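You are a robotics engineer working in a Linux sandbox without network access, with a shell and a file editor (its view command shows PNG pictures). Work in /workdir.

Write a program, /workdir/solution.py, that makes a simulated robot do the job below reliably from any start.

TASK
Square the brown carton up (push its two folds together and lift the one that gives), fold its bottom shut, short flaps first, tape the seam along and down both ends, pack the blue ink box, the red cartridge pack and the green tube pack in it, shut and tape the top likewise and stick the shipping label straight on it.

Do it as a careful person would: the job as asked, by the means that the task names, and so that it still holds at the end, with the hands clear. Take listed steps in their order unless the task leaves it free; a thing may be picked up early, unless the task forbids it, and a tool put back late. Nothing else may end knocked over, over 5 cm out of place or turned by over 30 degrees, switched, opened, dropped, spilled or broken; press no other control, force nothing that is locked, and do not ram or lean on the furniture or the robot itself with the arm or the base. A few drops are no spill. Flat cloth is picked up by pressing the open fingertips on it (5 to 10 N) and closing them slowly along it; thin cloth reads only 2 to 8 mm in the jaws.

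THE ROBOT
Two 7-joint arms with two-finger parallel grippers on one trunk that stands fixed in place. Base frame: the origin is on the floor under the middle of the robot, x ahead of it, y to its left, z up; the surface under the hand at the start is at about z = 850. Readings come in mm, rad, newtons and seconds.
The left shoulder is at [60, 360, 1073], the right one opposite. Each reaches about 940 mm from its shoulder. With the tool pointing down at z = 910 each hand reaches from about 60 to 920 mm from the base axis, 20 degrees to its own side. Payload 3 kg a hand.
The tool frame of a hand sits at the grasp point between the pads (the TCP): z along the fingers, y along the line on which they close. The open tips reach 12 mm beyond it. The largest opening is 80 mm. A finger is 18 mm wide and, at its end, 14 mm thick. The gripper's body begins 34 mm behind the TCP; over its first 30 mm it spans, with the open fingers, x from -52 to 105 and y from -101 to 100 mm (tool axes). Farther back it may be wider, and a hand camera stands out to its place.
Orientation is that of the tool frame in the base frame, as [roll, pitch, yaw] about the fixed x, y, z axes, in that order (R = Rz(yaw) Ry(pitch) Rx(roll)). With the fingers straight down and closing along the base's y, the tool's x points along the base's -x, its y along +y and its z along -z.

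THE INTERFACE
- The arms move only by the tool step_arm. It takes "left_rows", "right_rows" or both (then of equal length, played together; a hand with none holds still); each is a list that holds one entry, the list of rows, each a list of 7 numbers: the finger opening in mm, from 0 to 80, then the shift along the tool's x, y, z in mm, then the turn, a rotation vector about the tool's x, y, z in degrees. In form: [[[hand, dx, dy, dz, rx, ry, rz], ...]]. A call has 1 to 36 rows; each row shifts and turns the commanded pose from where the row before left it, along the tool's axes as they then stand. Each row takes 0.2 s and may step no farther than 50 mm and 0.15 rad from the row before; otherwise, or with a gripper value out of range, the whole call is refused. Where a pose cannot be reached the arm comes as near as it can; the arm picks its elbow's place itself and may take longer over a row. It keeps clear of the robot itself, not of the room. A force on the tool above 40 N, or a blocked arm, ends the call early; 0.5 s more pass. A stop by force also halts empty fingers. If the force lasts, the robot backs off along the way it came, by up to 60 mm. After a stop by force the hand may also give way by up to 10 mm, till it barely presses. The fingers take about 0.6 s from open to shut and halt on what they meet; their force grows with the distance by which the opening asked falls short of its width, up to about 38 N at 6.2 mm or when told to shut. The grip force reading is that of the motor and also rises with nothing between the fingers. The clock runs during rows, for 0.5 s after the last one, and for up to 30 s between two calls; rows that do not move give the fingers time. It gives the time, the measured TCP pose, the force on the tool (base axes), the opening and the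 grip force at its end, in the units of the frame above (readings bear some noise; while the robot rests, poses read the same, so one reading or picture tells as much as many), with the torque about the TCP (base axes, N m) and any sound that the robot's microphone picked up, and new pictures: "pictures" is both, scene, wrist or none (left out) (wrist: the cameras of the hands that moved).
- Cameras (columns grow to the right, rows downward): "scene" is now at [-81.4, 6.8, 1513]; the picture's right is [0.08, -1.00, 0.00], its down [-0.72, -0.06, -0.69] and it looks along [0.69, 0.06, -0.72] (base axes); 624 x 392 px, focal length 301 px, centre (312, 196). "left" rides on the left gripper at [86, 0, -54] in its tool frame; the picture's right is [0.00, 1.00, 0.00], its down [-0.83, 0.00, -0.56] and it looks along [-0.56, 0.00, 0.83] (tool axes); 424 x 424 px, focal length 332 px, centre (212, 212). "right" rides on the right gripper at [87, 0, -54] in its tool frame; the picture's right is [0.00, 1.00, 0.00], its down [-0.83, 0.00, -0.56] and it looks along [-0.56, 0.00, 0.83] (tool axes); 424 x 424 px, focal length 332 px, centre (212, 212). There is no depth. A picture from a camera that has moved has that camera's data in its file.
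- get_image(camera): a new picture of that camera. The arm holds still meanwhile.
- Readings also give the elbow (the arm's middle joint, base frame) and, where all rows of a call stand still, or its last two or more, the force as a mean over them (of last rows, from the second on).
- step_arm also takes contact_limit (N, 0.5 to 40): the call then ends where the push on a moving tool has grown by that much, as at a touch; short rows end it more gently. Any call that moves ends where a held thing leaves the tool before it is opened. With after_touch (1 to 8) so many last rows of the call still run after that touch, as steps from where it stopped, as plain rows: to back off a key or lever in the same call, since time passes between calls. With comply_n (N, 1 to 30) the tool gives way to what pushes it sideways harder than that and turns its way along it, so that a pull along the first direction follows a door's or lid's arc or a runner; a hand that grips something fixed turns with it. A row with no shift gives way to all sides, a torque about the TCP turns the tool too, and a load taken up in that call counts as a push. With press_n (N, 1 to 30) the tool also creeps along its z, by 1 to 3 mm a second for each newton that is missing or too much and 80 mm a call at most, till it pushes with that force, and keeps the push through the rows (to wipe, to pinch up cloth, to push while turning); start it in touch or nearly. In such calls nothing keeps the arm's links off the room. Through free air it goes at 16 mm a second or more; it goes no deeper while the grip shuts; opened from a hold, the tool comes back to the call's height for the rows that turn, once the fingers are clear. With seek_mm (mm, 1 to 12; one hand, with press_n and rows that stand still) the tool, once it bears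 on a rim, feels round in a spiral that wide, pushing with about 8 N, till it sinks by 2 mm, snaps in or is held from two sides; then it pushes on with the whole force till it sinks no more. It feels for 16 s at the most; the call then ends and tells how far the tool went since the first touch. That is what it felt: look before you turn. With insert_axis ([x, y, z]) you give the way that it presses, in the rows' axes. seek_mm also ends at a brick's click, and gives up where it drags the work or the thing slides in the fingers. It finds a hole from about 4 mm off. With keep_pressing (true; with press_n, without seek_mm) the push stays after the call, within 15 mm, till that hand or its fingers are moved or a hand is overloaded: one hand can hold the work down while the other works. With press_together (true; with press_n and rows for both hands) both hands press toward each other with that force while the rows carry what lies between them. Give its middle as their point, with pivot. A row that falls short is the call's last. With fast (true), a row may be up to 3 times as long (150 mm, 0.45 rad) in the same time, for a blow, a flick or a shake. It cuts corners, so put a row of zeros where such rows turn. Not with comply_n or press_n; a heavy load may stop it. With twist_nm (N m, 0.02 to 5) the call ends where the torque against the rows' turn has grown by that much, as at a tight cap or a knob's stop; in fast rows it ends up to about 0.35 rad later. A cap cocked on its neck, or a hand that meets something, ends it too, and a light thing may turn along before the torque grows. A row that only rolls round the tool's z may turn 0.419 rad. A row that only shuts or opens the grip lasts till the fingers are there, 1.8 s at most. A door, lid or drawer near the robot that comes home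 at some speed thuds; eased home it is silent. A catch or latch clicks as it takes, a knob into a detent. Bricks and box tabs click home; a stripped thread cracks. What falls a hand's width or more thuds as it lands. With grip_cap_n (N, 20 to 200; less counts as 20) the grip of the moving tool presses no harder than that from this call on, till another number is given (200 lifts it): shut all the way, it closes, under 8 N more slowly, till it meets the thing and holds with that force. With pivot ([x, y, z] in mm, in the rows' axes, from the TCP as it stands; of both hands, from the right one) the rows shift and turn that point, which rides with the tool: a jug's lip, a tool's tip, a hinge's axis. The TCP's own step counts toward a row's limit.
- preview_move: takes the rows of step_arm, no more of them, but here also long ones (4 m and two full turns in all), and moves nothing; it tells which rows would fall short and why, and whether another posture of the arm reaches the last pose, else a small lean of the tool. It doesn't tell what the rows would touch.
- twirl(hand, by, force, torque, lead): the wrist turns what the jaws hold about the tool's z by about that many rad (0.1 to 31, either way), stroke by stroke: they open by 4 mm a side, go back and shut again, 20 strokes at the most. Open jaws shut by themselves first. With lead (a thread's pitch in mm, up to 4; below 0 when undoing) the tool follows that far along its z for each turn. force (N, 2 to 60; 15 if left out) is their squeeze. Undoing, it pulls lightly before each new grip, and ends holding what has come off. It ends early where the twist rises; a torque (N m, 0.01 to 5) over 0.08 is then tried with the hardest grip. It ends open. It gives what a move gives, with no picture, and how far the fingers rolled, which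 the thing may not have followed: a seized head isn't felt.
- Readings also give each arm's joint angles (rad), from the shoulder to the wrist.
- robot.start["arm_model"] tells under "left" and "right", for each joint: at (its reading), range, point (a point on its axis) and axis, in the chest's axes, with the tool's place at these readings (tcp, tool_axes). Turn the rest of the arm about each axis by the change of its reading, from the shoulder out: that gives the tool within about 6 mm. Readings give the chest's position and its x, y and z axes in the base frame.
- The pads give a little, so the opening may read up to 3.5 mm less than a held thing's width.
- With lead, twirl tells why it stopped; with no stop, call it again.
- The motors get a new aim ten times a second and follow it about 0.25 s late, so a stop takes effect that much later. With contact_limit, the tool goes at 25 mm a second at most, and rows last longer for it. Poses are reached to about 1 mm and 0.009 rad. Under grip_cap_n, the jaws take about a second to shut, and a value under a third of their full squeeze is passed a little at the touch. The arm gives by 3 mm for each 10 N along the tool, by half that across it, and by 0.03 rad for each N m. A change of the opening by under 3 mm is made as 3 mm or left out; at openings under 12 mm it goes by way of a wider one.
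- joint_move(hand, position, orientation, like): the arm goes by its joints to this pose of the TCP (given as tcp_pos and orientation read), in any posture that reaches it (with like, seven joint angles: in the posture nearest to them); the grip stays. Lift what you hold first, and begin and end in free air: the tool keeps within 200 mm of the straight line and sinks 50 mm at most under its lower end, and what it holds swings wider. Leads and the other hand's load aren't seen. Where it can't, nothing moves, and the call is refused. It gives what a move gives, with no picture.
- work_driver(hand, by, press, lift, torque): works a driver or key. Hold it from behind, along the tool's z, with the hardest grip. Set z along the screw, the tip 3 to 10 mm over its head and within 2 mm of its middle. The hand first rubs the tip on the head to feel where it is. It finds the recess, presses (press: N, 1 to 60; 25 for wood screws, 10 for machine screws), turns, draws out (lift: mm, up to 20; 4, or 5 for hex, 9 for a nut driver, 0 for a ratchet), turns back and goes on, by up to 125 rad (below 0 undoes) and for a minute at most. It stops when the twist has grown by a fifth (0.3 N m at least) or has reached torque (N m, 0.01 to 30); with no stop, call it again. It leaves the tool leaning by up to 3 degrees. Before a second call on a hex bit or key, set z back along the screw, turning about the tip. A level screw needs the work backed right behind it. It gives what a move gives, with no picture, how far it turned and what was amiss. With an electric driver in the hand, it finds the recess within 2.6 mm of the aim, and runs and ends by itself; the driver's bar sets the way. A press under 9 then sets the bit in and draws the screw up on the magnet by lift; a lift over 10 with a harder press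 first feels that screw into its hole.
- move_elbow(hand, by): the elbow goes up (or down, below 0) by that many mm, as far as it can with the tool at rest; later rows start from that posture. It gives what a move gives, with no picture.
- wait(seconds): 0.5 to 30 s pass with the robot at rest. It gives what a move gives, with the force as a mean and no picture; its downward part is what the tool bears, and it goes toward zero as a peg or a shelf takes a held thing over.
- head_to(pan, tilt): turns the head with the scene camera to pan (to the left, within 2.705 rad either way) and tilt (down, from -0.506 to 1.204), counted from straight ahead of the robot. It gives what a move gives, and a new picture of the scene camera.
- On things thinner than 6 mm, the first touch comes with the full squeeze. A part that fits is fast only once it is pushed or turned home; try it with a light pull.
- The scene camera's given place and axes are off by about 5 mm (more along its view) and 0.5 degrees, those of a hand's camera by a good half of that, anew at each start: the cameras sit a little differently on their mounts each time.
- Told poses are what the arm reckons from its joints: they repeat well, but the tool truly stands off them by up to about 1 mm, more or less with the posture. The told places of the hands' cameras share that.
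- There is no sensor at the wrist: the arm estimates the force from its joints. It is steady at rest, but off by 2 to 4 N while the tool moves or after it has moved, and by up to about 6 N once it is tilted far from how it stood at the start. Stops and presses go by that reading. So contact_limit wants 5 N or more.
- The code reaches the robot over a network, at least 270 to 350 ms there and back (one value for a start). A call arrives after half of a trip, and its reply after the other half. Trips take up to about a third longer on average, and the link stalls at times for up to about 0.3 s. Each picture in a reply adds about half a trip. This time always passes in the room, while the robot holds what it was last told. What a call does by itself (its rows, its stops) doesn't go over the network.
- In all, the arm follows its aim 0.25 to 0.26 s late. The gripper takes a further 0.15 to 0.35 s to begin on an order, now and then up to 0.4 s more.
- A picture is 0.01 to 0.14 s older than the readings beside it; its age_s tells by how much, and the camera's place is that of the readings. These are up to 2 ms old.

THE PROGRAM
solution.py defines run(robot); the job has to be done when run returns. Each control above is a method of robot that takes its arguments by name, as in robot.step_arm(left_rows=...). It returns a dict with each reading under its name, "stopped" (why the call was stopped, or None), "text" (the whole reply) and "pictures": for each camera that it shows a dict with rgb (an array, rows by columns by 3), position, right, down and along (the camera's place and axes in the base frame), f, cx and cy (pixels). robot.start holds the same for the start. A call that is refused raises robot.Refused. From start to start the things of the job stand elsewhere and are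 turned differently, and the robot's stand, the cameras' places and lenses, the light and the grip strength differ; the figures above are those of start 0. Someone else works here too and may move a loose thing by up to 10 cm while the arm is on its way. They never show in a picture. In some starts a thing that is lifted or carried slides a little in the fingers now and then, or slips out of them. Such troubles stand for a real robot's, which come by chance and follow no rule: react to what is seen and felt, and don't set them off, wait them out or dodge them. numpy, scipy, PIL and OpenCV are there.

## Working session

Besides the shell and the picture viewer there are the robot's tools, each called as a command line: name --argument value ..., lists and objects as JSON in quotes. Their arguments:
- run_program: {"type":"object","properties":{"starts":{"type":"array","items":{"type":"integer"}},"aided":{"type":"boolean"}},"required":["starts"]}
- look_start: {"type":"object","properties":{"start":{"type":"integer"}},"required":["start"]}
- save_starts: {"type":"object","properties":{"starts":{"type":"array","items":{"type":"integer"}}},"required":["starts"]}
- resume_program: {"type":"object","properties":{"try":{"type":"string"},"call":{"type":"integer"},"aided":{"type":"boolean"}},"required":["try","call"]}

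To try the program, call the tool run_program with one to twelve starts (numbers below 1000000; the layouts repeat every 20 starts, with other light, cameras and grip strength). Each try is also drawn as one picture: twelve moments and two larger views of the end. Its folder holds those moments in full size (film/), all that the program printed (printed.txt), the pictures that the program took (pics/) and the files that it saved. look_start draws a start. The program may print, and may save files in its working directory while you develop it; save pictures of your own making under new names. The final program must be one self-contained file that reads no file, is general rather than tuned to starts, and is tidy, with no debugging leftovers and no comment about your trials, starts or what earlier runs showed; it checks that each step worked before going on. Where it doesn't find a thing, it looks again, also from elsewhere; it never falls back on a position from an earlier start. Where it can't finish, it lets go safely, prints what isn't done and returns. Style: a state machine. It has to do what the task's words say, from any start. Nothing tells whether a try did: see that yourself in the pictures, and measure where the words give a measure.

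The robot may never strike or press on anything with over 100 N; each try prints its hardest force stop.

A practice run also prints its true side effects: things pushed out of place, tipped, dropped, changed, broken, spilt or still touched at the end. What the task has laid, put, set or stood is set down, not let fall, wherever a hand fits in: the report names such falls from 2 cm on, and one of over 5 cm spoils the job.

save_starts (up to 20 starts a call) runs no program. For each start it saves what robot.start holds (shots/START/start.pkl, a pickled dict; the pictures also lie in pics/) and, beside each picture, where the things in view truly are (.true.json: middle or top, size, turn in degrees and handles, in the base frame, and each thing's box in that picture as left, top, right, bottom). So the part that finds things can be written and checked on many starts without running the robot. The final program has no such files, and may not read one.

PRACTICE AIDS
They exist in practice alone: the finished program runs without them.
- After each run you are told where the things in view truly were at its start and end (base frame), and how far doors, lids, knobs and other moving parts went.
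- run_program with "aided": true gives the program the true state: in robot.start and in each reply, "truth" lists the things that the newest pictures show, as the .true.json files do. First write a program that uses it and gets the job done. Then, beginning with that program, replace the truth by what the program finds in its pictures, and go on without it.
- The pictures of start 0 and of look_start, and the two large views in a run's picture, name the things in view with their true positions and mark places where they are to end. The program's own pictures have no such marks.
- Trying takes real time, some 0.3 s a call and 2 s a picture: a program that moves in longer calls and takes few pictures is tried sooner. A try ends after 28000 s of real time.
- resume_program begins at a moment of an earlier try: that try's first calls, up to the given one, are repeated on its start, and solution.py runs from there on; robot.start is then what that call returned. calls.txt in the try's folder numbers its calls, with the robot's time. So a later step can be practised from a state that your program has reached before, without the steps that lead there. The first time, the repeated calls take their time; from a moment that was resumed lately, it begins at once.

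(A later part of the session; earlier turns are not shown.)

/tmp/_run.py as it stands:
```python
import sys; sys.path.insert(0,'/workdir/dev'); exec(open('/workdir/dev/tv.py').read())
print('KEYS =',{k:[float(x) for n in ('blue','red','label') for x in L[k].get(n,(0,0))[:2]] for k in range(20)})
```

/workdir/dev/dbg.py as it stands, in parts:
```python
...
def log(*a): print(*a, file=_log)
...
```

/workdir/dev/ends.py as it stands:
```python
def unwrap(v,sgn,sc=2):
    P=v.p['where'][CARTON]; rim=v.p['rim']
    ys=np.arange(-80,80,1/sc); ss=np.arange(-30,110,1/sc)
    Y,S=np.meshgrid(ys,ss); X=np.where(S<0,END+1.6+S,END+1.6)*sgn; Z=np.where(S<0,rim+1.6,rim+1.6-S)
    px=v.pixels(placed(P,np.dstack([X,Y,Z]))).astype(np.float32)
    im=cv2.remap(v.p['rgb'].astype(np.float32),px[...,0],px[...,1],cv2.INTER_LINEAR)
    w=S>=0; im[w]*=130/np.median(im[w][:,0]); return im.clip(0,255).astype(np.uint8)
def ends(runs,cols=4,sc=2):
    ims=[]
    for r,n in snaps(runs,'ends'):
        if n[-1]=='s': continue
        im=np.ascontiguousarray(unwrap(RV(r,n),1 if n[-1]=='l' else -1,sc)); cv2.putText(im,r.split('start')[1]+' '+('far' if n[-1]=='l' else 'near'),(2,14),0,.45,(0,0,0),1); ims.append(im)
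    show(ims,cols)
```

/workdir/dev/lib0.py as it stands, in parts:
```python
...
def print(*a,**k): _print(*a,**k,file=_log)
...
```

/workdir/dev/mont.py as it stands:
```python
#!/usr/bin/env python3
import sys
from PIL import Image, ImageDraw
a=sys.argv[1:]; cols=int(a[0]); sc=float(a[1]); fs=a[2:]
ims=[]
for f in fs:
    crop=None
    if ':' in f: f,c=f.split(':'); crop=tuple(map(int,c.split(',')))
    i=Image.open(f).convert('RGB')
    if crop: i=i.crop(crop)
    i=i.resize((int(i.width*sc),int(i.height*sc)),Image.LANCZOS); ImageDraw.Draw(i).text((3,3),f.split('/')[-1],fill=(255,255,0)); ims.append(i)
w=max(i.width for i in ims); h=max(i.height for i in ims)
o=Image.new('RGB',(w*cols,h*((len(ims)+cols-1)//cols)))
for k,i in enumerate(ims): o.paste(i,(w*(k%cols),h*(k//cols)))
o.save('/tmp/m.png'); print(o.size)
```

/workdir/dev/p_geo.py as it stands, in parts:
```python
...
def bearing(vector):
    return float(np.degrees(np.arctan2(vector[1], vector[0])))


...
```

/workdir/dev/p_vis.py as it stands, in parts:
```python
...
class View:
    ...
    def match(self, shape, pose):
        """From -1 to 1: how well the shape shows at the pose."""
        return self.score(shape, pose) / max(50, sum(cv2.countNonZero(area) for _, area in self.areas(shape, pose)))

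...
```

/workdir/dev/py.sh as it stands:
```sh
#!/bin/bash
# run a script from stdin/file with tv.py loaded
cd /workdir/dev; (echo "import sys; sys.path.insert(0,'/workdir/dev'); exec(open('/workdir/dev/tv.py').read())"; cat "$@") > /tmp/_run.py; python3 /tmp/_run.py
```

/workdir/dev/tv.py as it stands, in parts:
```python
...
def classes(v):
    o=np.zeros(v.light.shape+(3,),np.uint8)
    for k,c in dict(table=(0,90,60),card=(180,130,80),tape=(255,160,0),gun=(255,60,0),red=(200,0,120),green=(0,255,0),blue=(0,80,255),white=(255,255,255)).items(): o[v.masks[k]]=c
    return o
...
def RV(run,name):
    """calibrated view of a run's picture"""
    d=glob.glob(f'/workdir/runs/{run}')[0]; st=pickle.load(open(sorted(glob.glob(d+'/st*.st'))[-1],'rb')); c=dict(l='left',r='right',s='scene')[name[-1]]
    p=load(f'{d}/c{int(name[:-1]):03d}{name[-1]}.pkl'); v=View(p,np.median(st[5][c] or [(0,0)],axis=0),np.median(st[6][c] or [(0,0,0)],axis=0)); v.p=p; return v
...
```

View /tmp/m.png

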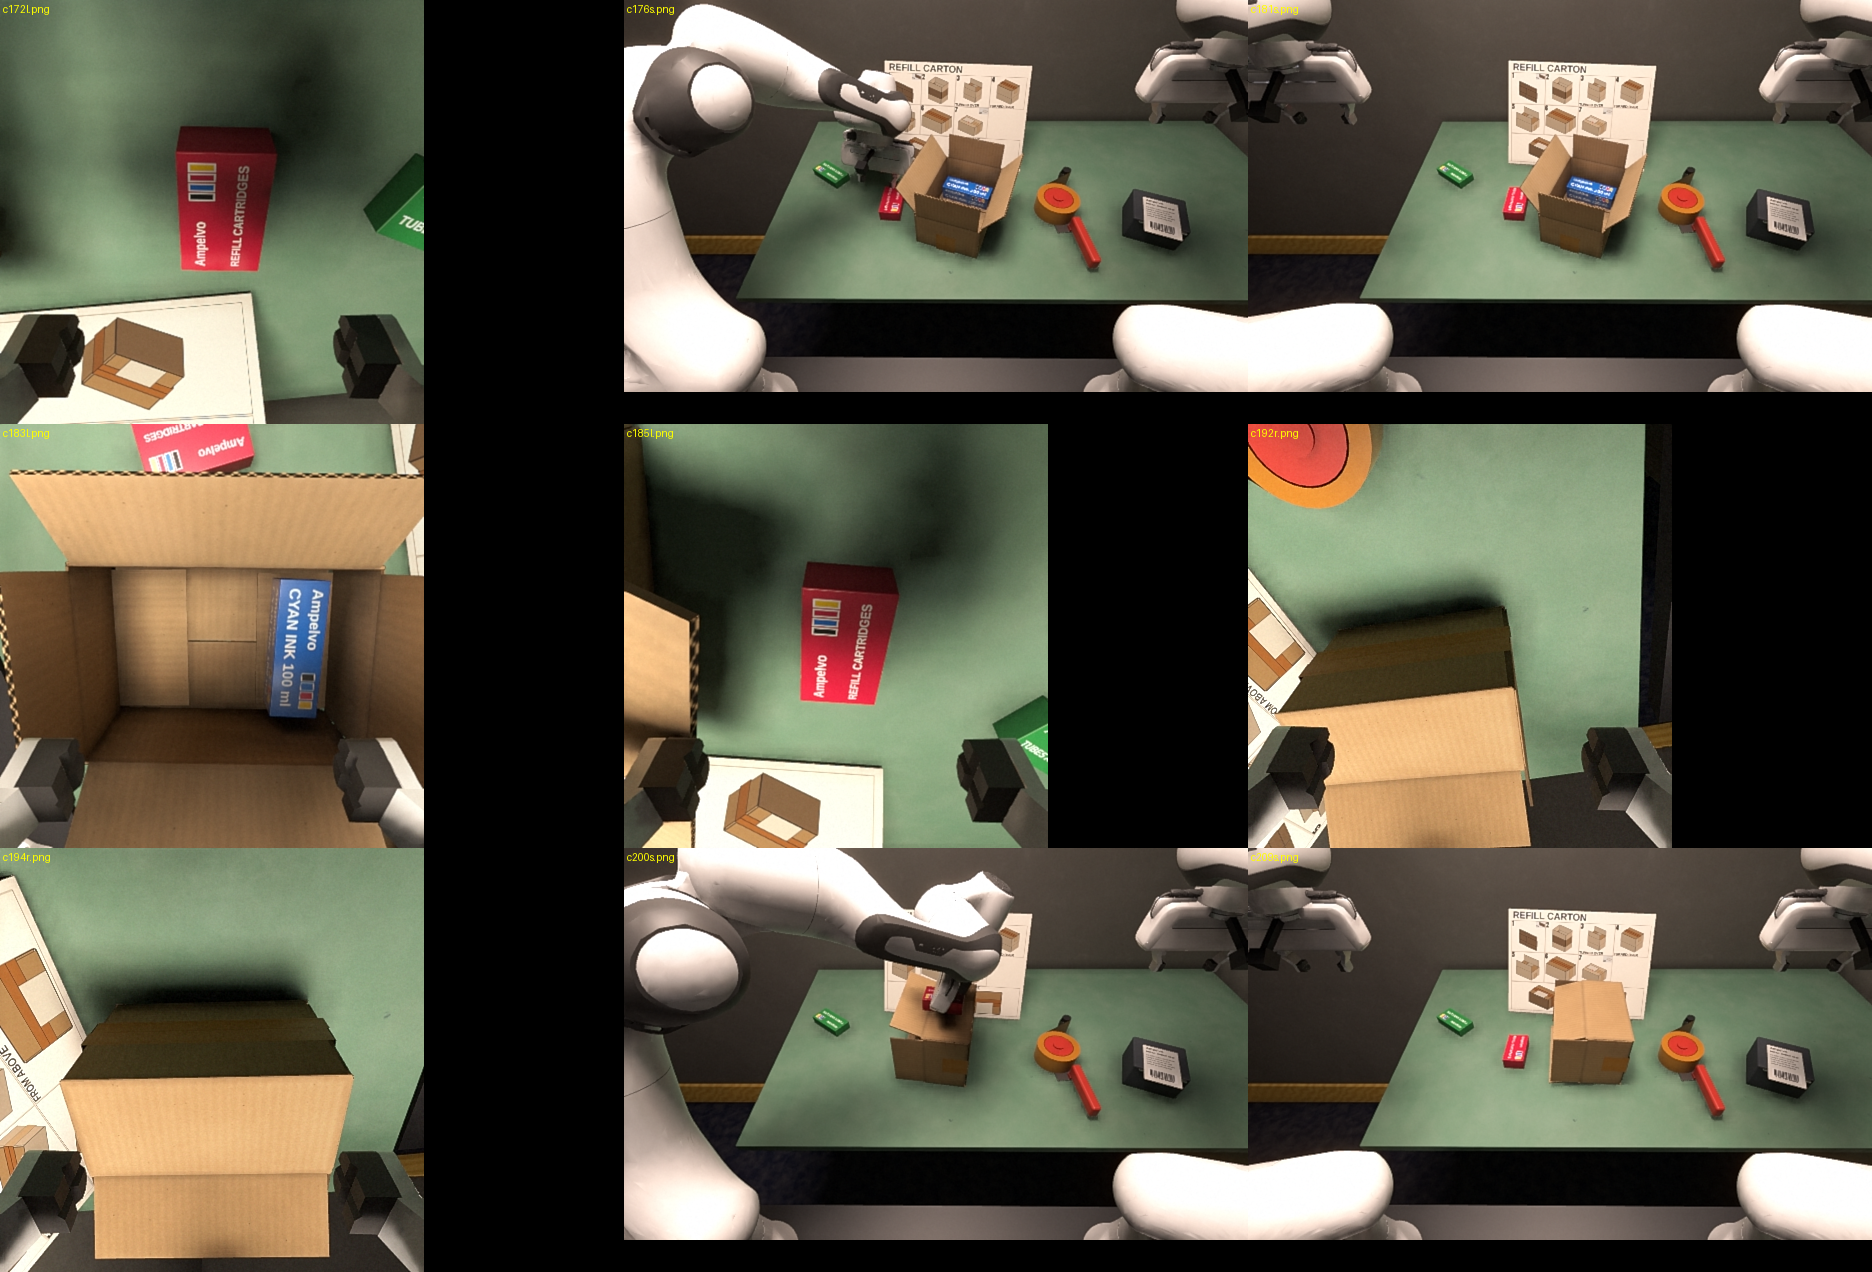

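```bash
cd /workdir; for s in 57; do awk '/^TURN_OVER/{c=1} c' runs/085_start$s/log.txt | grep -v -E " q | r\[.*F|as far as the arm can|^AGAIN|^  S" | sed 's/  */ /g' | cut -c1-110 | head -48; done; for s in 50 44; do echo == $s; grep -B9 -A1 "^TROUBLE take_pack" runs/085_start$s/log.txt | grep -v -E " q | r\[.*F|as far as the arm can|^AGAIN|^  S" | sed 's/  */ /g' | cut -c1-110; grep -E "sight (blue|green|red)" runs/085_start$s/log.txt; done
```

```text
TURN_OVER #137 t338
 #140 sight carton [533.4 31.8 -6.3] err [0.4 0.3 0.1] fit [99 99] 90 fbf=90 bbf=90 bw=90 rbf=90 lbf=90 rw=90 
 place_for_packing [530. -30. -5.] 0.8s
 #146 m l[ 541.6 104.5 1150. ] F[-0.8 -0.7 2.1] g79.9 e1395
 #148 m l[ 419.8 430. 1200.2] F[-0.5 0.1 -2. ] g79.9 e1380
SPREAD_FLAPS #149 t372
 #152 sight carton [530.6 -29.3 -5.1] err [ 0.1 0.2 -0.2] fit [98 98] 0.0 ftf=1 bw=90 lw=90 rw=90 bbf=90 fbf=9
 #158 sight carton [530.2 -28.5 -4.6] err [0.2 1. 0.2] fit [97 99] -34 btf=-34 ftf=-34 bw=90 rw=90 lw=90 bbf=9
 #159 m l[ 548.6 170.6 1150. ] F[ 0.4 0.7 -1.1] g79.9 e1398
 #161 m l[ 419.8 430.6 1200.3] F[-0.9 0. -1.4] g79.9 e1380
TAKE_PACK #162 t398
 #163 m l[356.8 267.5 994.8] F[-1.2 0.2 0.2] g79.9 e1369
 #164 sight blue ink box [342. 210.1 94.4] err [ 1. -1.9 0.4] fit [71] 0.0 
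 #165 m l[341.4 220.5 934.2] F[-1.3 -0.9 -1. ] g66.0 e1396
 #166 m l[341.4 220.6 934.3] F[-1.3 -0.9 -1. ] g66.0 e1396
 #167 T stopped in row 10 (left hand): the force on the tool changed by as much as was asked; the commanded po
 #167 m l[341.1 220.8 898.7] F[1.4 1. 0. ] g66.0 e1398
TROUBLE take_pack stopped in row 10 (left hand): the force on the tool changed by as much as was asked; the co
RECOVER #168 t410
 #170 m l[ 341.4 221.5 1149.5] F[-0.6 0.3 -2.2] g66.0 e1373
 #171 m l[ 419.7 430.4 1200.4] F[0.2 1. 0.5] g66.0 e1380
LOOK_INSIDE #173 t417
 #174 m l[ 531.1 -15.9 1109.3] F[-0.3 0.2 -2.4] g79.9 e1346
TAKE_PACK #175 t430
 #176 m l[338.3 265.5 994.5] F[-1.1 -0.2 -0.4] g79.9 e1358
 #177 sight blue ink box [341.4 208.1 94.4] err [ 0.4 -3.9 0.4] fit [85] 0.0 
 #178 m l[341.3 218.6 934. ] F[ 0. 0.1 -1. ] g66.0 e1392
 #179 m l[341.5 218.8 933.8] F[ 1. 0.6 -1.9] g66.0 e1397
 #180 T stopped in row 10 (left hand): the force on the tool changed by as much as was asked; the commanded po
 #180 m l[341.2 219.1 898.3] F[-0.8 0.4 1. ] g65.7 e1399
TROUBLE take_pack stopped in row 10 (left hand): the force on the tool changed by as much as was asked; the co
RECOVER #181 t442
 #183 m l[ 342.7 218.7 1149.5] F[-1.5 -0.3 -0.9] g66.0 e1376
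 #184 m l[ 420.3 431. 1200.5] F[-1.3 -0.1 -1.5] g66.0 e1380
LOOK_INSIDE #186 t450
 #187 m l[ 529.3 -16.7 1106.3] F[ 0. -0.5 -1.1] g79.9 e1346
TAKE_PACK #188 t460
 #189 m l[338.1 264. 995.8] F[-0.8 0.5 -0.3] g79.9 e1358
 #190 sight blue ink box [341.6 208.1 94.4] err [ 0.6 -3.9 0.4] fit [81] 0.0 
 #191 m l[341.4 220.3 933.6] F[ 0.3 0.8 -0.8] g66.0 e1392
 #192 m l[341.6 220.4 933.5] F[-0.3 0.3 -1.4] g66.0 e1397
 #193 T stopped in row 9 (left hand): the force on the tool changed by as much as was asked; the commanded pos
 #193 m l[341.4 220. 898.2] F[-0.5 0.2 -0.9] g66.0 e1399
TROUBLE take_pack stopped in row 9 (left hand): the force on the tool changed by as much as was asked; the com
RECOVER #194 t473
 #196 m l[ 340.5 219.9 1149.7] F[-0.6 0. -1.6] g66.0 e1375
 #197 m l[ 419.6 430.8 1200.2] F[-1.5 0.3 0.8] g66.0 e1379
LOOK_INSIDE #199 t480
== 50
 #150 sight blue ink box [296.4 227.8 102.6] err [-1.6 -1.2 0.6] fit [73] 0.0 
 #151 m l[294.2 239.1 934.3] F[ 1.8 0.2 -2.1] g65.6 e1227
 #152 m l[294.3 239.1 934. ] F[ 1.8 0.6 -3.5] g65.6 e1371
 #153 m l[294.4 238.7 889. ] F[ 1. 1.5 -0.5] g65.6 e1385
 #154 m l[294.4 238.7 889. ] F[ 0.9 1.4 -0.6] g0.0 e1385
TROUBLE take_pack the blue ink box is not in the fingers
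  #150 sight blue ink box [296.4 227.8 102.6] err [-1.6 -1.2  0.6] fit [73] 0.0 
  #164 sight blue ink box [316.2 133.1 -78. ] err [-1.8 -0.9 -0. ] fit [80] 0.0 
  #191 sight red cartridge pack [ 494.   327.  -172.7] err [-2.  -2.   0.3] fit [86] 0.0 
  #210 sight green tube pack [585.  199.1 128.3] err [-3.   1.1 -0.7] fit [54] 0.0 
== 44
 #210 m l[628.4 247.8 916.4] F[ 0. 0.1 -2.2] g73.5 e1332
 #211 T the left forearm leant on something, up to 6 N
 #211 m l[629.5 247.7 873.1] F[-0.4 0.7 4.8] g73.7 e1316
 #212 T the left forearm leant on something, up to 7 N
 #212 m l[629. 248.7 871. ] F[-0.2 0.3 -1.2] g0.0 e1316
TROUBLE take_pack the green tube pack is not in the fingers
  #162 sight blue ink box [341.1 118.1 -21.7] err [0.1 1.1 0.3] fit [91] 0.0 
  #189 sight red cartridge pack [450.1 258.2 -59.2] err [-0.9  2.2 -0.2] fit [82] 0.0 
  #208 sight green tube pack [630.9 237.3 -75.2] err [-0.1  1.3 -0.2] fit [74] 0.0 
  #222 sight green tube pack [551.7 249.9 110.2] err [0.7 0.9 0.2] fit [70] 0.0 
```

```bash
cd /workdir; grep -n -B7 -A1 "^TROUBLE.*not show" runs/085_start58/log.txt | grep -v " q " | sed 's/  */ /g' | cut -c1-150; grep -E "NOTE (tumbled|grip|touch|dropped)|^TROUBLE|^AGAIN the (seam|tape gun did)|snap hang" runs/085_start58/log.txt | sed 's/  */ /g' | cut -c1-150; grep -h "NOTE heard" runs/085_start*/log.txt | sed 's/  */ /g; s/\. / /g'; grep "leant" runs/085_*/log.txt | cut -c6-100
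```

```text
240- #136 m l[ 559.7 271.5 1238.9] F[-0.8 -0.2 -0.2] g80.0 e1398 | r[ 492.6 -216.5 1238.5] F[ 0.3 -1.2 1.3] g80.0 e1398
242- #139 m l[ 419.5 430. 1199.3] F[ 1.2 -0.3 1.2] g80.0 e1379
244- #140 m r[ 420. -430.5 1200.4] F[-0.8 0.1 0.7] g80.0 e1379
246:TROUBLE inspect_seam the carton does not show clearly
247- S fbf=90 rbf=90 rw=88 
--
633- #375 m l[ 517.7 312.4 1165.1] F[0.6 1.2 0.6] g80.0 e1398 | r[ 479.8 -177.5 1165.5] F[ 0.3 -0.9 0.9] g79.6 e1398
635- #378 m l[ 419.5 429.9 1200. ] F[ 2. -2.3 0. ] g80.0 e1379
637- #379 m r[ 420.2 -430.4 1199.7] F[ 0.7 1. -0.4] g79.6 e1380
639:TROUBLE fetch_gun the carton does not show clearly
640- S ftf=52 ltf=88 
TROUBLE inspect_seam the carton does not show clearly
NOTE dropped 1 0.7 0.0 312
TROUBLE tape dropped
 NOTE tumbled 337 [ 845.4 67.8 1000.6] [-0.8 0.2 -0.6] [-0.2 -1. -0. ] [[847.0, 66.0, 1005.0]]
 NOTE grip 9 [ 875.4 61.4 1028.5] [ 0.8 -0.2 -0.6] 88 1449 8949
 NOTE touch [ 766. 84.6 1059.3] [ 0.5 0.2 -0.8] 61 [0, 22, 121, 0, 0]
 #342 q snap hang 342s
AGAIN the tape gun did not lie ready
TROUBLE fetch_gun the carton does not show clearly
 NOTE tumbled 403 [ 844.9 67.4 1000.9] [-0.8 0.2 -0.6] [-0.2 -1. 0. ] [[847.0, 66.0, 1005.0]]
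 NOTE grip 9 [ 875. 60.9 1028.8] [ 0.8 -0.2 -0.6] 88 1441 8894
 NOTE touch [ 765.2 84.4 1059.5] [ 0.5 0.2 -0.8] 61 [0, 15, 104, 0, 0]
 #408 q snap hang 408s
AGAIN the tape gun did not lie ready
 NOTE tumbled 431 [ 844.2 67.6 1001.5] [-0.8 0.2 -0.6] [-0.2 -1. -0. ] [[847.0, 66.0, 1005.0]]
 NOTE grip 9 [ 874. 61.1 1029.6] [ 0.8 -0.1 -0.6] 87 912 8411
 NOTE touch [ 765.6 86. 1061.2] [ 0.5 0.2 -0.8] 61 [0, 17, 110, 0, 0]
 #436 q snap hang 436s
AGAIN the tape gun did not lie ready
 NOTE tumbled 459 [845.5 68.4 999.1] [-0.8 0.2 -0.6] [-0.1 -1. -0.1] [[847.0, 66.0, 1005.0]]
 NOTE grip 9 [ 875.7 61.8 1026.8] [ 0.8 -0.1 -0.6] 86 773 8485
 NOTE touch [ 765.8 88.1 1058.8] [ 0.5 0.2 -0.8] 6 [0, 85, 116, 0, 0]
 #464 q snap hang 464s
AGAIN the tape gun did not lie ready
AGAIN the seam is not taped
 NOTE heard [118 -44.][118 -14.][98 15.][-120 -17.][-120 -44.] 13 0
 NOTE heard [118 -44.][118 -14.][98 12.][-120 -17.][-120 -44.] 13 0
 NOTE heard [118 -44.][118 -14.][98 9.][-120 -17.][-120 -44.] 13 0
 NOTE heard [118 -44.][118 -14.][98 10.5][-120 -17.][-120 -44.] 13 0
 NOTE heard [118 -44.][118 -14.][98 15.][-120 -17.][-120 -41.2] 13 0
 NOTE heard [118 -44.][118 -14.][98 9.][-120 -17.][-120 -44.] 13 0
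 NOTE heard [118 -44.][118 -14.][98 9.][-120 -17.][-120 -44.] 13 0
 NOTE heard [118 -44.][118 -14.][98 12.][-120 -17.][-120 -44.] 13 0
 NOTE heard [118 -44.][118 -14.][98 13.5][-120 -17.][-120 -44.] 12 0
 NOTE heard [118 -44.][118 -14.][98 9.][-120 -17.][-120 -44.] 13 0
 NOTE heard [118 -44.][118 -14.][98 10.5][-120 -17.][-120 -44.] 13 0
 NOTE heard [118 -44.][118 -14.][98 10.5][-120 -17.][-120 -44.] 13 0
 NOTE heard [118 -44.][118 -14.][98 12.][-120 -17.][-120 -44.] 13 0
 NOTE heard [118 -44.][118 -14.][98 13.5][-120 -17.][-120 -44.] 13 0
 NOTE heard [118 -44.][118 -14.][98 10.5][-120 -17.][-120 -41.9] 12 0
 NOTE heard [118 -44.][118 -14.][98 10.5][-120 -17.][-120 -40.5] 13 0
085_start44/log.txt:  #202 T the left forearm leant on something, up to 5 N
085_start44/log.txt:  #203 T the left forearm leant on something, up to 8 N
085_start44/log.txt:  #204 T the left forearm leant on something, up to 6 N
085_start44/log.txt:  #211 T the left forearm leant on something, up to 6 N
085_start44/log.txt:  #212 T the left forearm leant on something, up to 7 N
085_start44/log.txt:  #214 T the left forearm leant on something, up to 7 N
085_start44/log.txt:  #215 T the left forearm leant on something, up to 6 N
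085_start53/log.txt:  #289 T the left forearm leant on something, up to 8 N
085_start53/log.txt:  #290 T the left forearm leant on something, up to 10 N
085_start53/log.txt:  #291 T the left forearm leant on something, up to 5 N
085_start60/log.txt:  #187 T the left forearm leant on something, up to 6 N
085_start60/log.txt:  #188 T the left forearm leant on something, up to 5 N
085_start60/log.txt:  #214 T the left forearm leant on something, up to 14 N
085_start60/log.txt:  #215 T the left forearm leant on something, up to 19 N
085_start60/log.txt:  #216 T the left forearm leant on something, up to 15 N
```

```bash
cd /workdir; d=runs/085_start58; ls $d/c1[1-5]*.png $d/c3[1-7]*.png | xargs -n1 basename | tr '\n' ' ' | sed 's/.png//g'; grep -E "#(33[89]|34[01]) [mT]" $d/log.txt | sed 's/  */ /g' | cut -c1-150; grep "sight carton" $d/log.txt | sed 's/  */ /g' | cut -c1-90 | sed -n 4,9p; python3 dev/mont.py 3 1 $d/c137l.png $d/c138r.png $d/c342s.png $d/c376l.png $d/c377r.png $d/c337r.png
```

```text
c110r c116l c117r c121s c123l c124r c128s c130l c131r c135s c137l c138r c142s c143s c146s c148l c149r c151l c152r c153s c156l c157r c310r c313s c319s c321l c322r c327s c329r c331r c333r c335r c337r c342s c347s c349l c350r c356s c358l c359r c365s c367l c368r c374s c376l c377r  #338 m r[ 765.6 84.6 1083.3] F[-1. -1.3 0.6] g0.0 e1263
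 #339 m r[ 765.7 85.1 1040. ] F[-0.8 -2.2 1.4] g0.0 e1253
 #340 m r[ 764.7 -245.1 1034.5] F[-0.1 0.8 0.2] g0.0 e1329
 #341 m r[ 530.9 -339.1 1036. ] F[ 0.3 -0.8 1. ] g0.0 e1375
 #43 sight carton [539.3 31. -8.2] err [ 0.3 2. -0.5] fit [96 98] 0.0 bw=94 rw=86 lw=86 
 #58 sight carton [531.4 28.1 -8.3] err [-1.6 -1.9 -1.1] fit [70] 90 rbf=90 rw=88 bbf=90 f
 #149 sight carton [534.4 31.9 -7.6] err [ 0.4 1.4 -0.7] fit [87 74] 51 fbf=90 bbf=90 bw=9
 #171 sight carton [534.2 31.9 -7.5] err [ 0.2 1.4 -0.6] fit [88 62] 51 fbf=90 bbf=90 bw=9
 #183 sight carton [511.6 -48.4 -9.8] err [0.6 1.6 0.5] fit [98 97] 0.0 ftf=1 bw=92 lw=88 
 #189 sight carton [512.4 -47.2 -8.4] err [0.4 1.8 1.4] fit [98 89] -34 btf=-34 ftf=-34 bw
(1872, 848)
```

View /tmp/m.png

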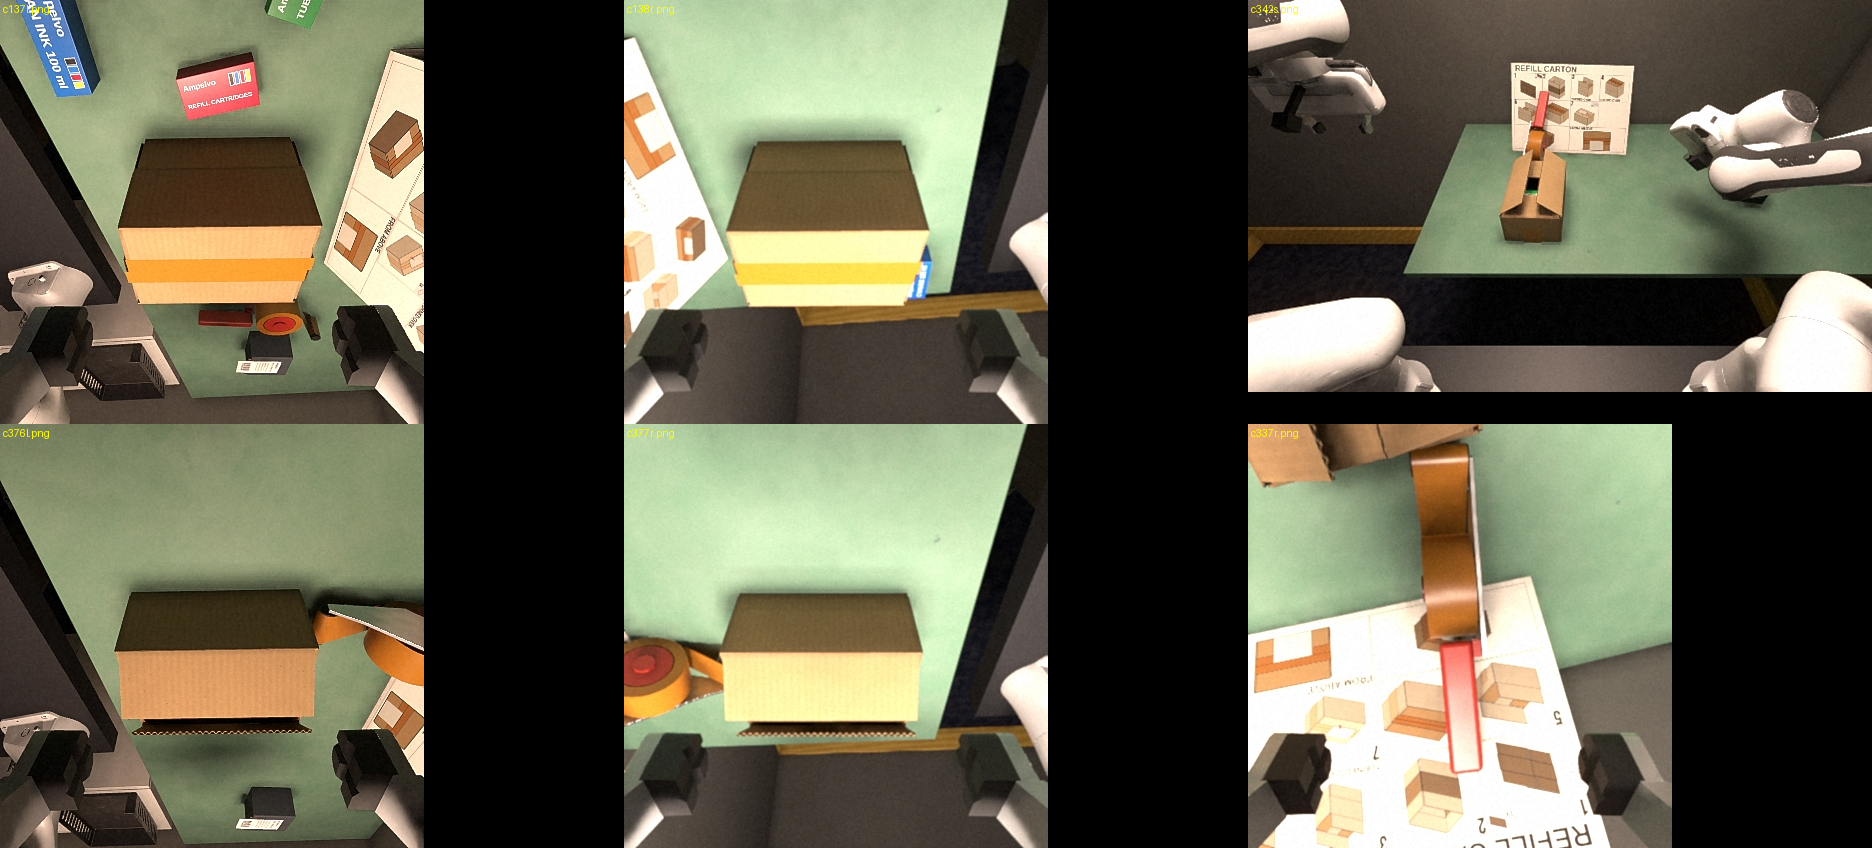

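```bash
cd /workdir; cat dev/tv.py | head -60; for p in "60 18[5-8]" "60 21[2-6]" "44 20[0-3]" "44 21[01]" "53 (28[7-9]|290)"; do set -- $p; echo == $1; grep -E "#$2 ([mq] l|sight)" runs/085_start$1/log.txt | sed 's/  */ /g' | cut -c1-90 | paste -s -d' \n' | tail -3; done
```

```text
import time,pickle,glob,os
from lay import L,things
for f in('p_geo','p_vis','p_things'):
    if os.path.exists(f'/workdir/dev/{f}.py'): exec(open(f'/workdir/dev/{f}.py').read())
from vt import load,show
np.set_printoptions(precision=1,suppress=True,linewidth=170)
def draw(p,shape,pose,sc=1,col=(255,255,0)):
    v=View(p); im=cv2.resize((255*(p['rgb']/255.)**.7).astype(np.uint8),None,fx=sc,fy=sc,interpolation=cv2.INTER_CUBIC)
    for _,parts in shape:
        for part in parts: cv2.polylines(im,[cv2.convexHull(np.round(((v.pixels(placed(pose,part))+.5)*sc-.5)*16).astype(np.int32))],True,col,1,cv2.LINE_AA,4)
    return im
def classes(v):
    o=np.zeros(v.light.shape+(3,),np.uint8)
    for k,c in dict(table=(0,90,60),card=(180,130,80),tape=(255,160,0),gun=(255,60,0),red=(200,0,120),green=(0,255,0),blue=(0,80,255),white=(255,255,255)).items(): o[v.masks[k]]=c
    return o
def err(pose,true,period=360):
    e=spot(inv(on_table(*true))@pose); e[2]=wrap(e[2],period); return e
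def stat(n,E):
    E=np.array(E); print(f'{n:14s} n={len(E)} mean',E.mean(0),'sd',E.std(0),'max',np.abs(E[:,:3]).max(0),'min',np.round(E[:,3:].min(0),2))
CAMP=np.array([86.5,0,-54.]); CAMR=np.column_stack([[0,1,0],[-.826,0,-.5635],[-.5635,0,.826]])
def tool(p):
    A=np.column_stack([p['right'],p['down'],p['along']]); R=Rotation.from_matrix(A@CAMR.T).as_matrix(); T=np.eye(4); T[:3,:3]=R; T[:3,3]=p['position']-R@CAMP; return T
_C={}
def V(k,n,cal=True):
    cam='s' if n=='scene' else 'l' if n in('flatl','blue','red','green','parkl') else 'r'
    if (k,cam) not in _C:
        ns=dict(s=['scene'],l=['parkl','flatl','blue'],r=['parkr','flatr','gun'])[cam]; vs=[View(load(L[k]['dir']+f'/{m}.pkl')) for m in ns]
        _C[k,cam]=(vs[0].cast(),np.zeros(3) if cam=='s' else np.median([o for o in(v.offset() for v in vs) if o is not None],axis=0))
    return View(load(L[k]['dir']+f'/{n}.pkl'),_C[k,cam][0],_C[k,cam][1]*cal)
KS=[k for k in L if os.path.exists(L[k]['dir']+'/flatl.pkl')]
def RV(run,name):
    """calibrated view of a run's picture"""
    d=glob.glob(f'/workdir/runs/{run}')[0]; st=pickle.load(open(sorted(glob.glob(d+'/st*.st'))[-1],'rb')); c=dict(l='left',r='right',s='scene')[name[-1]]
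    p=load(f'{d}/c{int(name[:-1]):03d}{name[-1]}.pkl'); v=View(p,np.median(st[5][c] or [(0,0)],axis=0),np.median(st[6][c] or [(0,0,0)],axis=0)); v.p=p; return v
def dv(v,shape=(),pose=None,sc=1,col=(255,255,0)):
    im=cv2.resize((255*(v.p['rgb']/255.)**.8).astype(np.uint8),None,fx=sc,fy=sc,interpolation=cv2.INTER_CUBIC)
    for _,parts in shape:
        for part in parts: cv2.polylines(im,[cv2.convexHull(np.round(((v.pixels(placed(pose,part))+.5)*sc-.5)*16).astype(np.int32))],True,col,1,cv2.LINE_AA,4)
    return im
def snaps(runs,tag,cam=None):
    """[(run, name)] of the pictures with that tag"""
    o=[]
    for d in sorted(sum((glob.glob(f'/workdir/runs/{g}') for g in runs.split()),[])):
        for l in open(d+'/log.txt'):
            w=l.split()
            if w[2:4]==['snap',tag] and (cam is None or w[4][-1]==cam): o.append((d.split('/')[-1],w[4]))
    return o
def TR(v): return {t['name']:t for t in v.p['truth'] or []}
def gun_truth(p):
    """handle's place in the tool frame and the droop angle"""
    g={t['name']:t for t in p['truth']}.get('red tape gun')
    if not g: return np.full(3,np.nan)
    h,c=placed(inv(p['tcp']['right']),[g['handles'][0],g['centre']]); d=c-h
    return np.r_[h[[0,2]],np.degrees(np.arctan2(d[2],-d[0]))]
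exec(open('/workdir/dev/ends.py').read())
== 60
 #186 m l[614.5 -60.7 931.4] F[ 1.6 -0.7 -0.2] g43.1 e1294  #186 q l[0.42, 0.59, 0.37, 1.68, -0.85, 0.94, -0.79]
 #187 m l[614.7 -61.4 907.1] F[ 2.6 -1.4 -0.5] g43.1 e1284  #187 q l[0.43, 0.63, 0.36, 1.68, -0.87, 0.92, -0.76]
 #188 m l[614.9 -60.4 906.9] F[ 2.3 -1.4 -0.4] g54.1 e1284  #188 q l[0.43, 0.62, 0.36, 1.68, -0.88, 0.91, -0.76]
== 60
 #214 m l[608.6 -52.3 894.4] F[ 1.7 0.1 -0.5] g53.9 e1261  #214 q l[0.43, 0.72, 0.39, 1.53, -0.72, 1.15, -0.96]
 #215 m l[608.8 -52.5 894.5] F[ 1.1 0.2 -0.8] g64.9 e1261  #215 q l[0.43, 0.72, 0.39, 1.53, -0.72, 1.15, -0.96]
 #216 m l[ 607.3 -52.7 1109.5] F[ 1.3 -0.5 -0.5] g64.9 e1309  #216 q l[0.44, 0.52, 0.44, 1.29, -0.6, 1.53, -1.17]
== 44
 #201 m l[581.4 4.6 930.4] F[-0.4 2.1 -2.7] g53.5 e1308  #201 q l[0.6, 0.52, 0.11, 1.7, -0.44, 1.17, -0.84]
 #202 m l[581.3 4.2 891.3] F[ 0.8 -0.1 -1.7] g53.5 e1294  #202 q l[0.6, 0.57, 0.1, 1.72, -0.46, 1.1, -0.81]
 #203 m l[581.1 4. 891.3] F[ 1.2 -0.3 -1.5] g64.5 e1295  #203 q l[0.6, 0.57, 0.1, 1.72, -0.46, 1.1, -0.81]
== 44
 #210 m l[628.4 247.8 916.4] F[ 0. 0.1 -2.2] g73.5 e1332  #210 q l[0.4, 0.4, -0.12, 1.93, -0.34, 1.06, -0.83]
 #211 m l[629.5 247.7 873.1] F[-0.4 0.7 4.8] g73.7 e1316  #211 q l[0.39, 0.48, -0.12, 1.93, -0.34, 0.98, -0.81]
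== 53
 #288 q l[-0.02, 0.72, 0.32, 1.56, -0.65, 0.61, -2.24]  #289 m l[803.3 183.3 917.2] F[ 1.6 -3. -1.2] g73.8 e1264
 #289 q l[0.12, 0.7, 0.16, 1.57, -0.5, 0.57, -2.33]  #290 m l[803.2 182.9 871.1] F[-0.1 -1.2 0.1] g73.8 e1243
 #290 q l[0.15, 0.77, 0.11, 1.56, -0.51, 0.5, -2.3]
```

```bash
cd /workdir; cat > /tmp/a.py <<'E'
import re
rows=[]
for d in sorted(glob.glob('/workdir/runs/08[245]_*')+glob.glob('/workdir/runs/07[89]_*')):
    st=None; k=0
    for l in open(d+'/log.txt'):
        if re.match('[A-Z_]+ #',l):
            st=l.split()[0]
            if st=='STOW_PACK': rows.append([d[-11:],0,0,0,0,0,0,0]); got=0
        if st=='STOW_PACK':
            m=re.search(r'sight carton \[(.*?)\]',l)
            if m: x,y,a=map(float,m[1].split()); rows[-1][1:5]=round(x),round(y),round(a),round(a-bearing((x-60,y-360)))
            m=re.search(r'leant on something, up to (\d+)',l)
            if m: rows[-1][5]=max(rows[-1][5],int(m[1]))
            m=re.search(r' m l.* g([\d.]+)',l)
            if m and not rows[-1][6]: rows[-1][6]=round(float(m[1]))
            m=re.search(r' q l\[(.*?)\]',l)
            if m: rows[-1][7]=float(m[1].split(',')[2])
import itertools
for k,g in itertools.groupby(rows,key=lambda r:r[0]):
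    g=list(g); print(k,g[0][1:5],[(r[6],r[5],r[7]) for r in g])
ims=[]
for r,n in(('085_start58','137l'),('085_start58','138r'),('085_start58','377r'),('085_start56','120l')):
    v=RV(r,n); ims.append(np.vstack([v.p['rgb'],classes(v)]))
    print(n,[ (v.rgb[y,x].round().astype(int).tolist(),v.hue[y,x].round(2).tolist()) for x,y in((200,243),(200,272))])
cv2.imwrite('/tmp/m.png',np.hstack(ims)[...,::-1])
E
dev/py.sh /tmp/a.py | sed 's/\(\.[0-9][0-9]\)[0-9]*/\1/g'
```

```text
078_start41 [548, -30, -1, 38] [(43, 0, 0.44), (54, 0, 0.47), (51, 0, 0.49)]
078_start44 [571, -10, -9, 27] [(43, 0, 0.66), (54, 0, 0.79), (49, 0, 0.74)]
078_start45 [562, 1, -12, 24] [(43, 0, 0.31), (54, 0, 0.26), (51, 0, 0.23)]
078_start46 [556, 10, -7, 29] [(43, 0, 0.43), (54, 0, 0.47), (50, 0, 0.33)]
078_start58 [512, -49, -10, 32] [(43, 0, 0.46), (54, 0, 0.48), (48, 0, 0.43)]
079_start41 [548, -28, 0, 39] [(43, 0, 0.43), (54, 0, 0.46), (51, 0, 0.49)]
079_start44 [572, -10, -10, 26] [(43, 0, 0.54), (54, 0, 0.67), (49, 0, 0.41)]
079_start53 [550, 12, -4, 31] [(43, 0, 0.56), (54, 0, 0.42), (50, 0, 0.41)]
079_start56 [474, -48, -19, 25] [(43, 0, 0.63), (54, 0, 0.66), (50, 0, 0.62)]
082_start44 [680, 11, 15, 45] [(43, 47, 1.85), (54, 0, 0.25)]
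082_start46 [558, 10, -6, 29] [(43, 0, 0.38), (54, 0, 0.37), (50, 0, 0.27)]
082_start50 [480, -41, -12, 32] [(43, 17, 1.57), (53, 12, 1.67), (0, 0, 0), (50, 0, 0.51)]
082_start53 [548, 13, -5, 31] [(43, 0, 0.56), (54, 0, 0.4), (50, 0, 0.4)]
082_start55 [458, -32, 21, 65] [(43, 0, 0.53), (54, 0, 0.4), (51, 0, 0.42)]
082_start58 [510, -52, -12, 31] [(43, 0, 0.47), (54, 0, 0.52), (48, 0, 0.42)]
082_start63 [549, -20, -10, 28] [(43, 0, 0.16), (54, 0, 0.18), (51, 0, 0.12)]
084_start46 [556, 9, -6, 29] [(43, 0, 0.39), (54, 0, 0.47), (50, 0, 0.33)]
085_start44 [570, -9, -10, 26] [(43, 0, 0.09), (54, 8, 0.14), (49, 0, 0.48)]
085_start50 [484, -60, -10, 35] [(43, 0, 0.72), (53, 0, 0.5), (50, 0, 0.5)]
085_start53 [550, 12, -6, 30] [(43, 0, 0.56), (54, 0, 0.44), (50, 0, 0.25)]
085_start55 [458, -33, 19, 64] [(43, 0, 0.52), (54, 0, 0.4), (51, 0, 0.42)]
085_start56 [474, -49, -20, 25] [(43, 0, 0.63), (54, 0, 0.55), (54, 0, 0.26), (54, 0, 0.32), (54, 0, 0.32), (54, 0, 0.32), (54, 0, 0.31)]
085_start57 [530, -28, -5, 35] [(43, 0, 0.41), (54, 0, 0.42), (50, 0, 0.53)]
085_start58 [514, -50, -8, 34] [(43, 0, 0.49), (54, 0, 0.52), (48, 0, 0.46)]
085_start60 [595, -63, -30, 8] [(43, 6, 0.44), (54, 19, 0.44), (51, 0, 0.32)]
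085_start63 [551, -21, -4, 34] [(43, 0, 0.16), (54, 0, 0.16), (51, 0, 0.11)]
137l [([254, 206, 135], [0.10, -0.36]), ([253, 164, 52], [0.31, -1.03])]
138r [([254, 254, 183], [-0.05, -0.33]), ([251, 223, 75], [0.07, -1.04])]
377r [([254, 234, 158], [0.03, -0.38]), ([253, 245, 167], [-0.00, -0.38])]
120l [([255, 225, 161], [0.09, -0.31]), ([254, 185, 80], [0.28, -0.79])]
```

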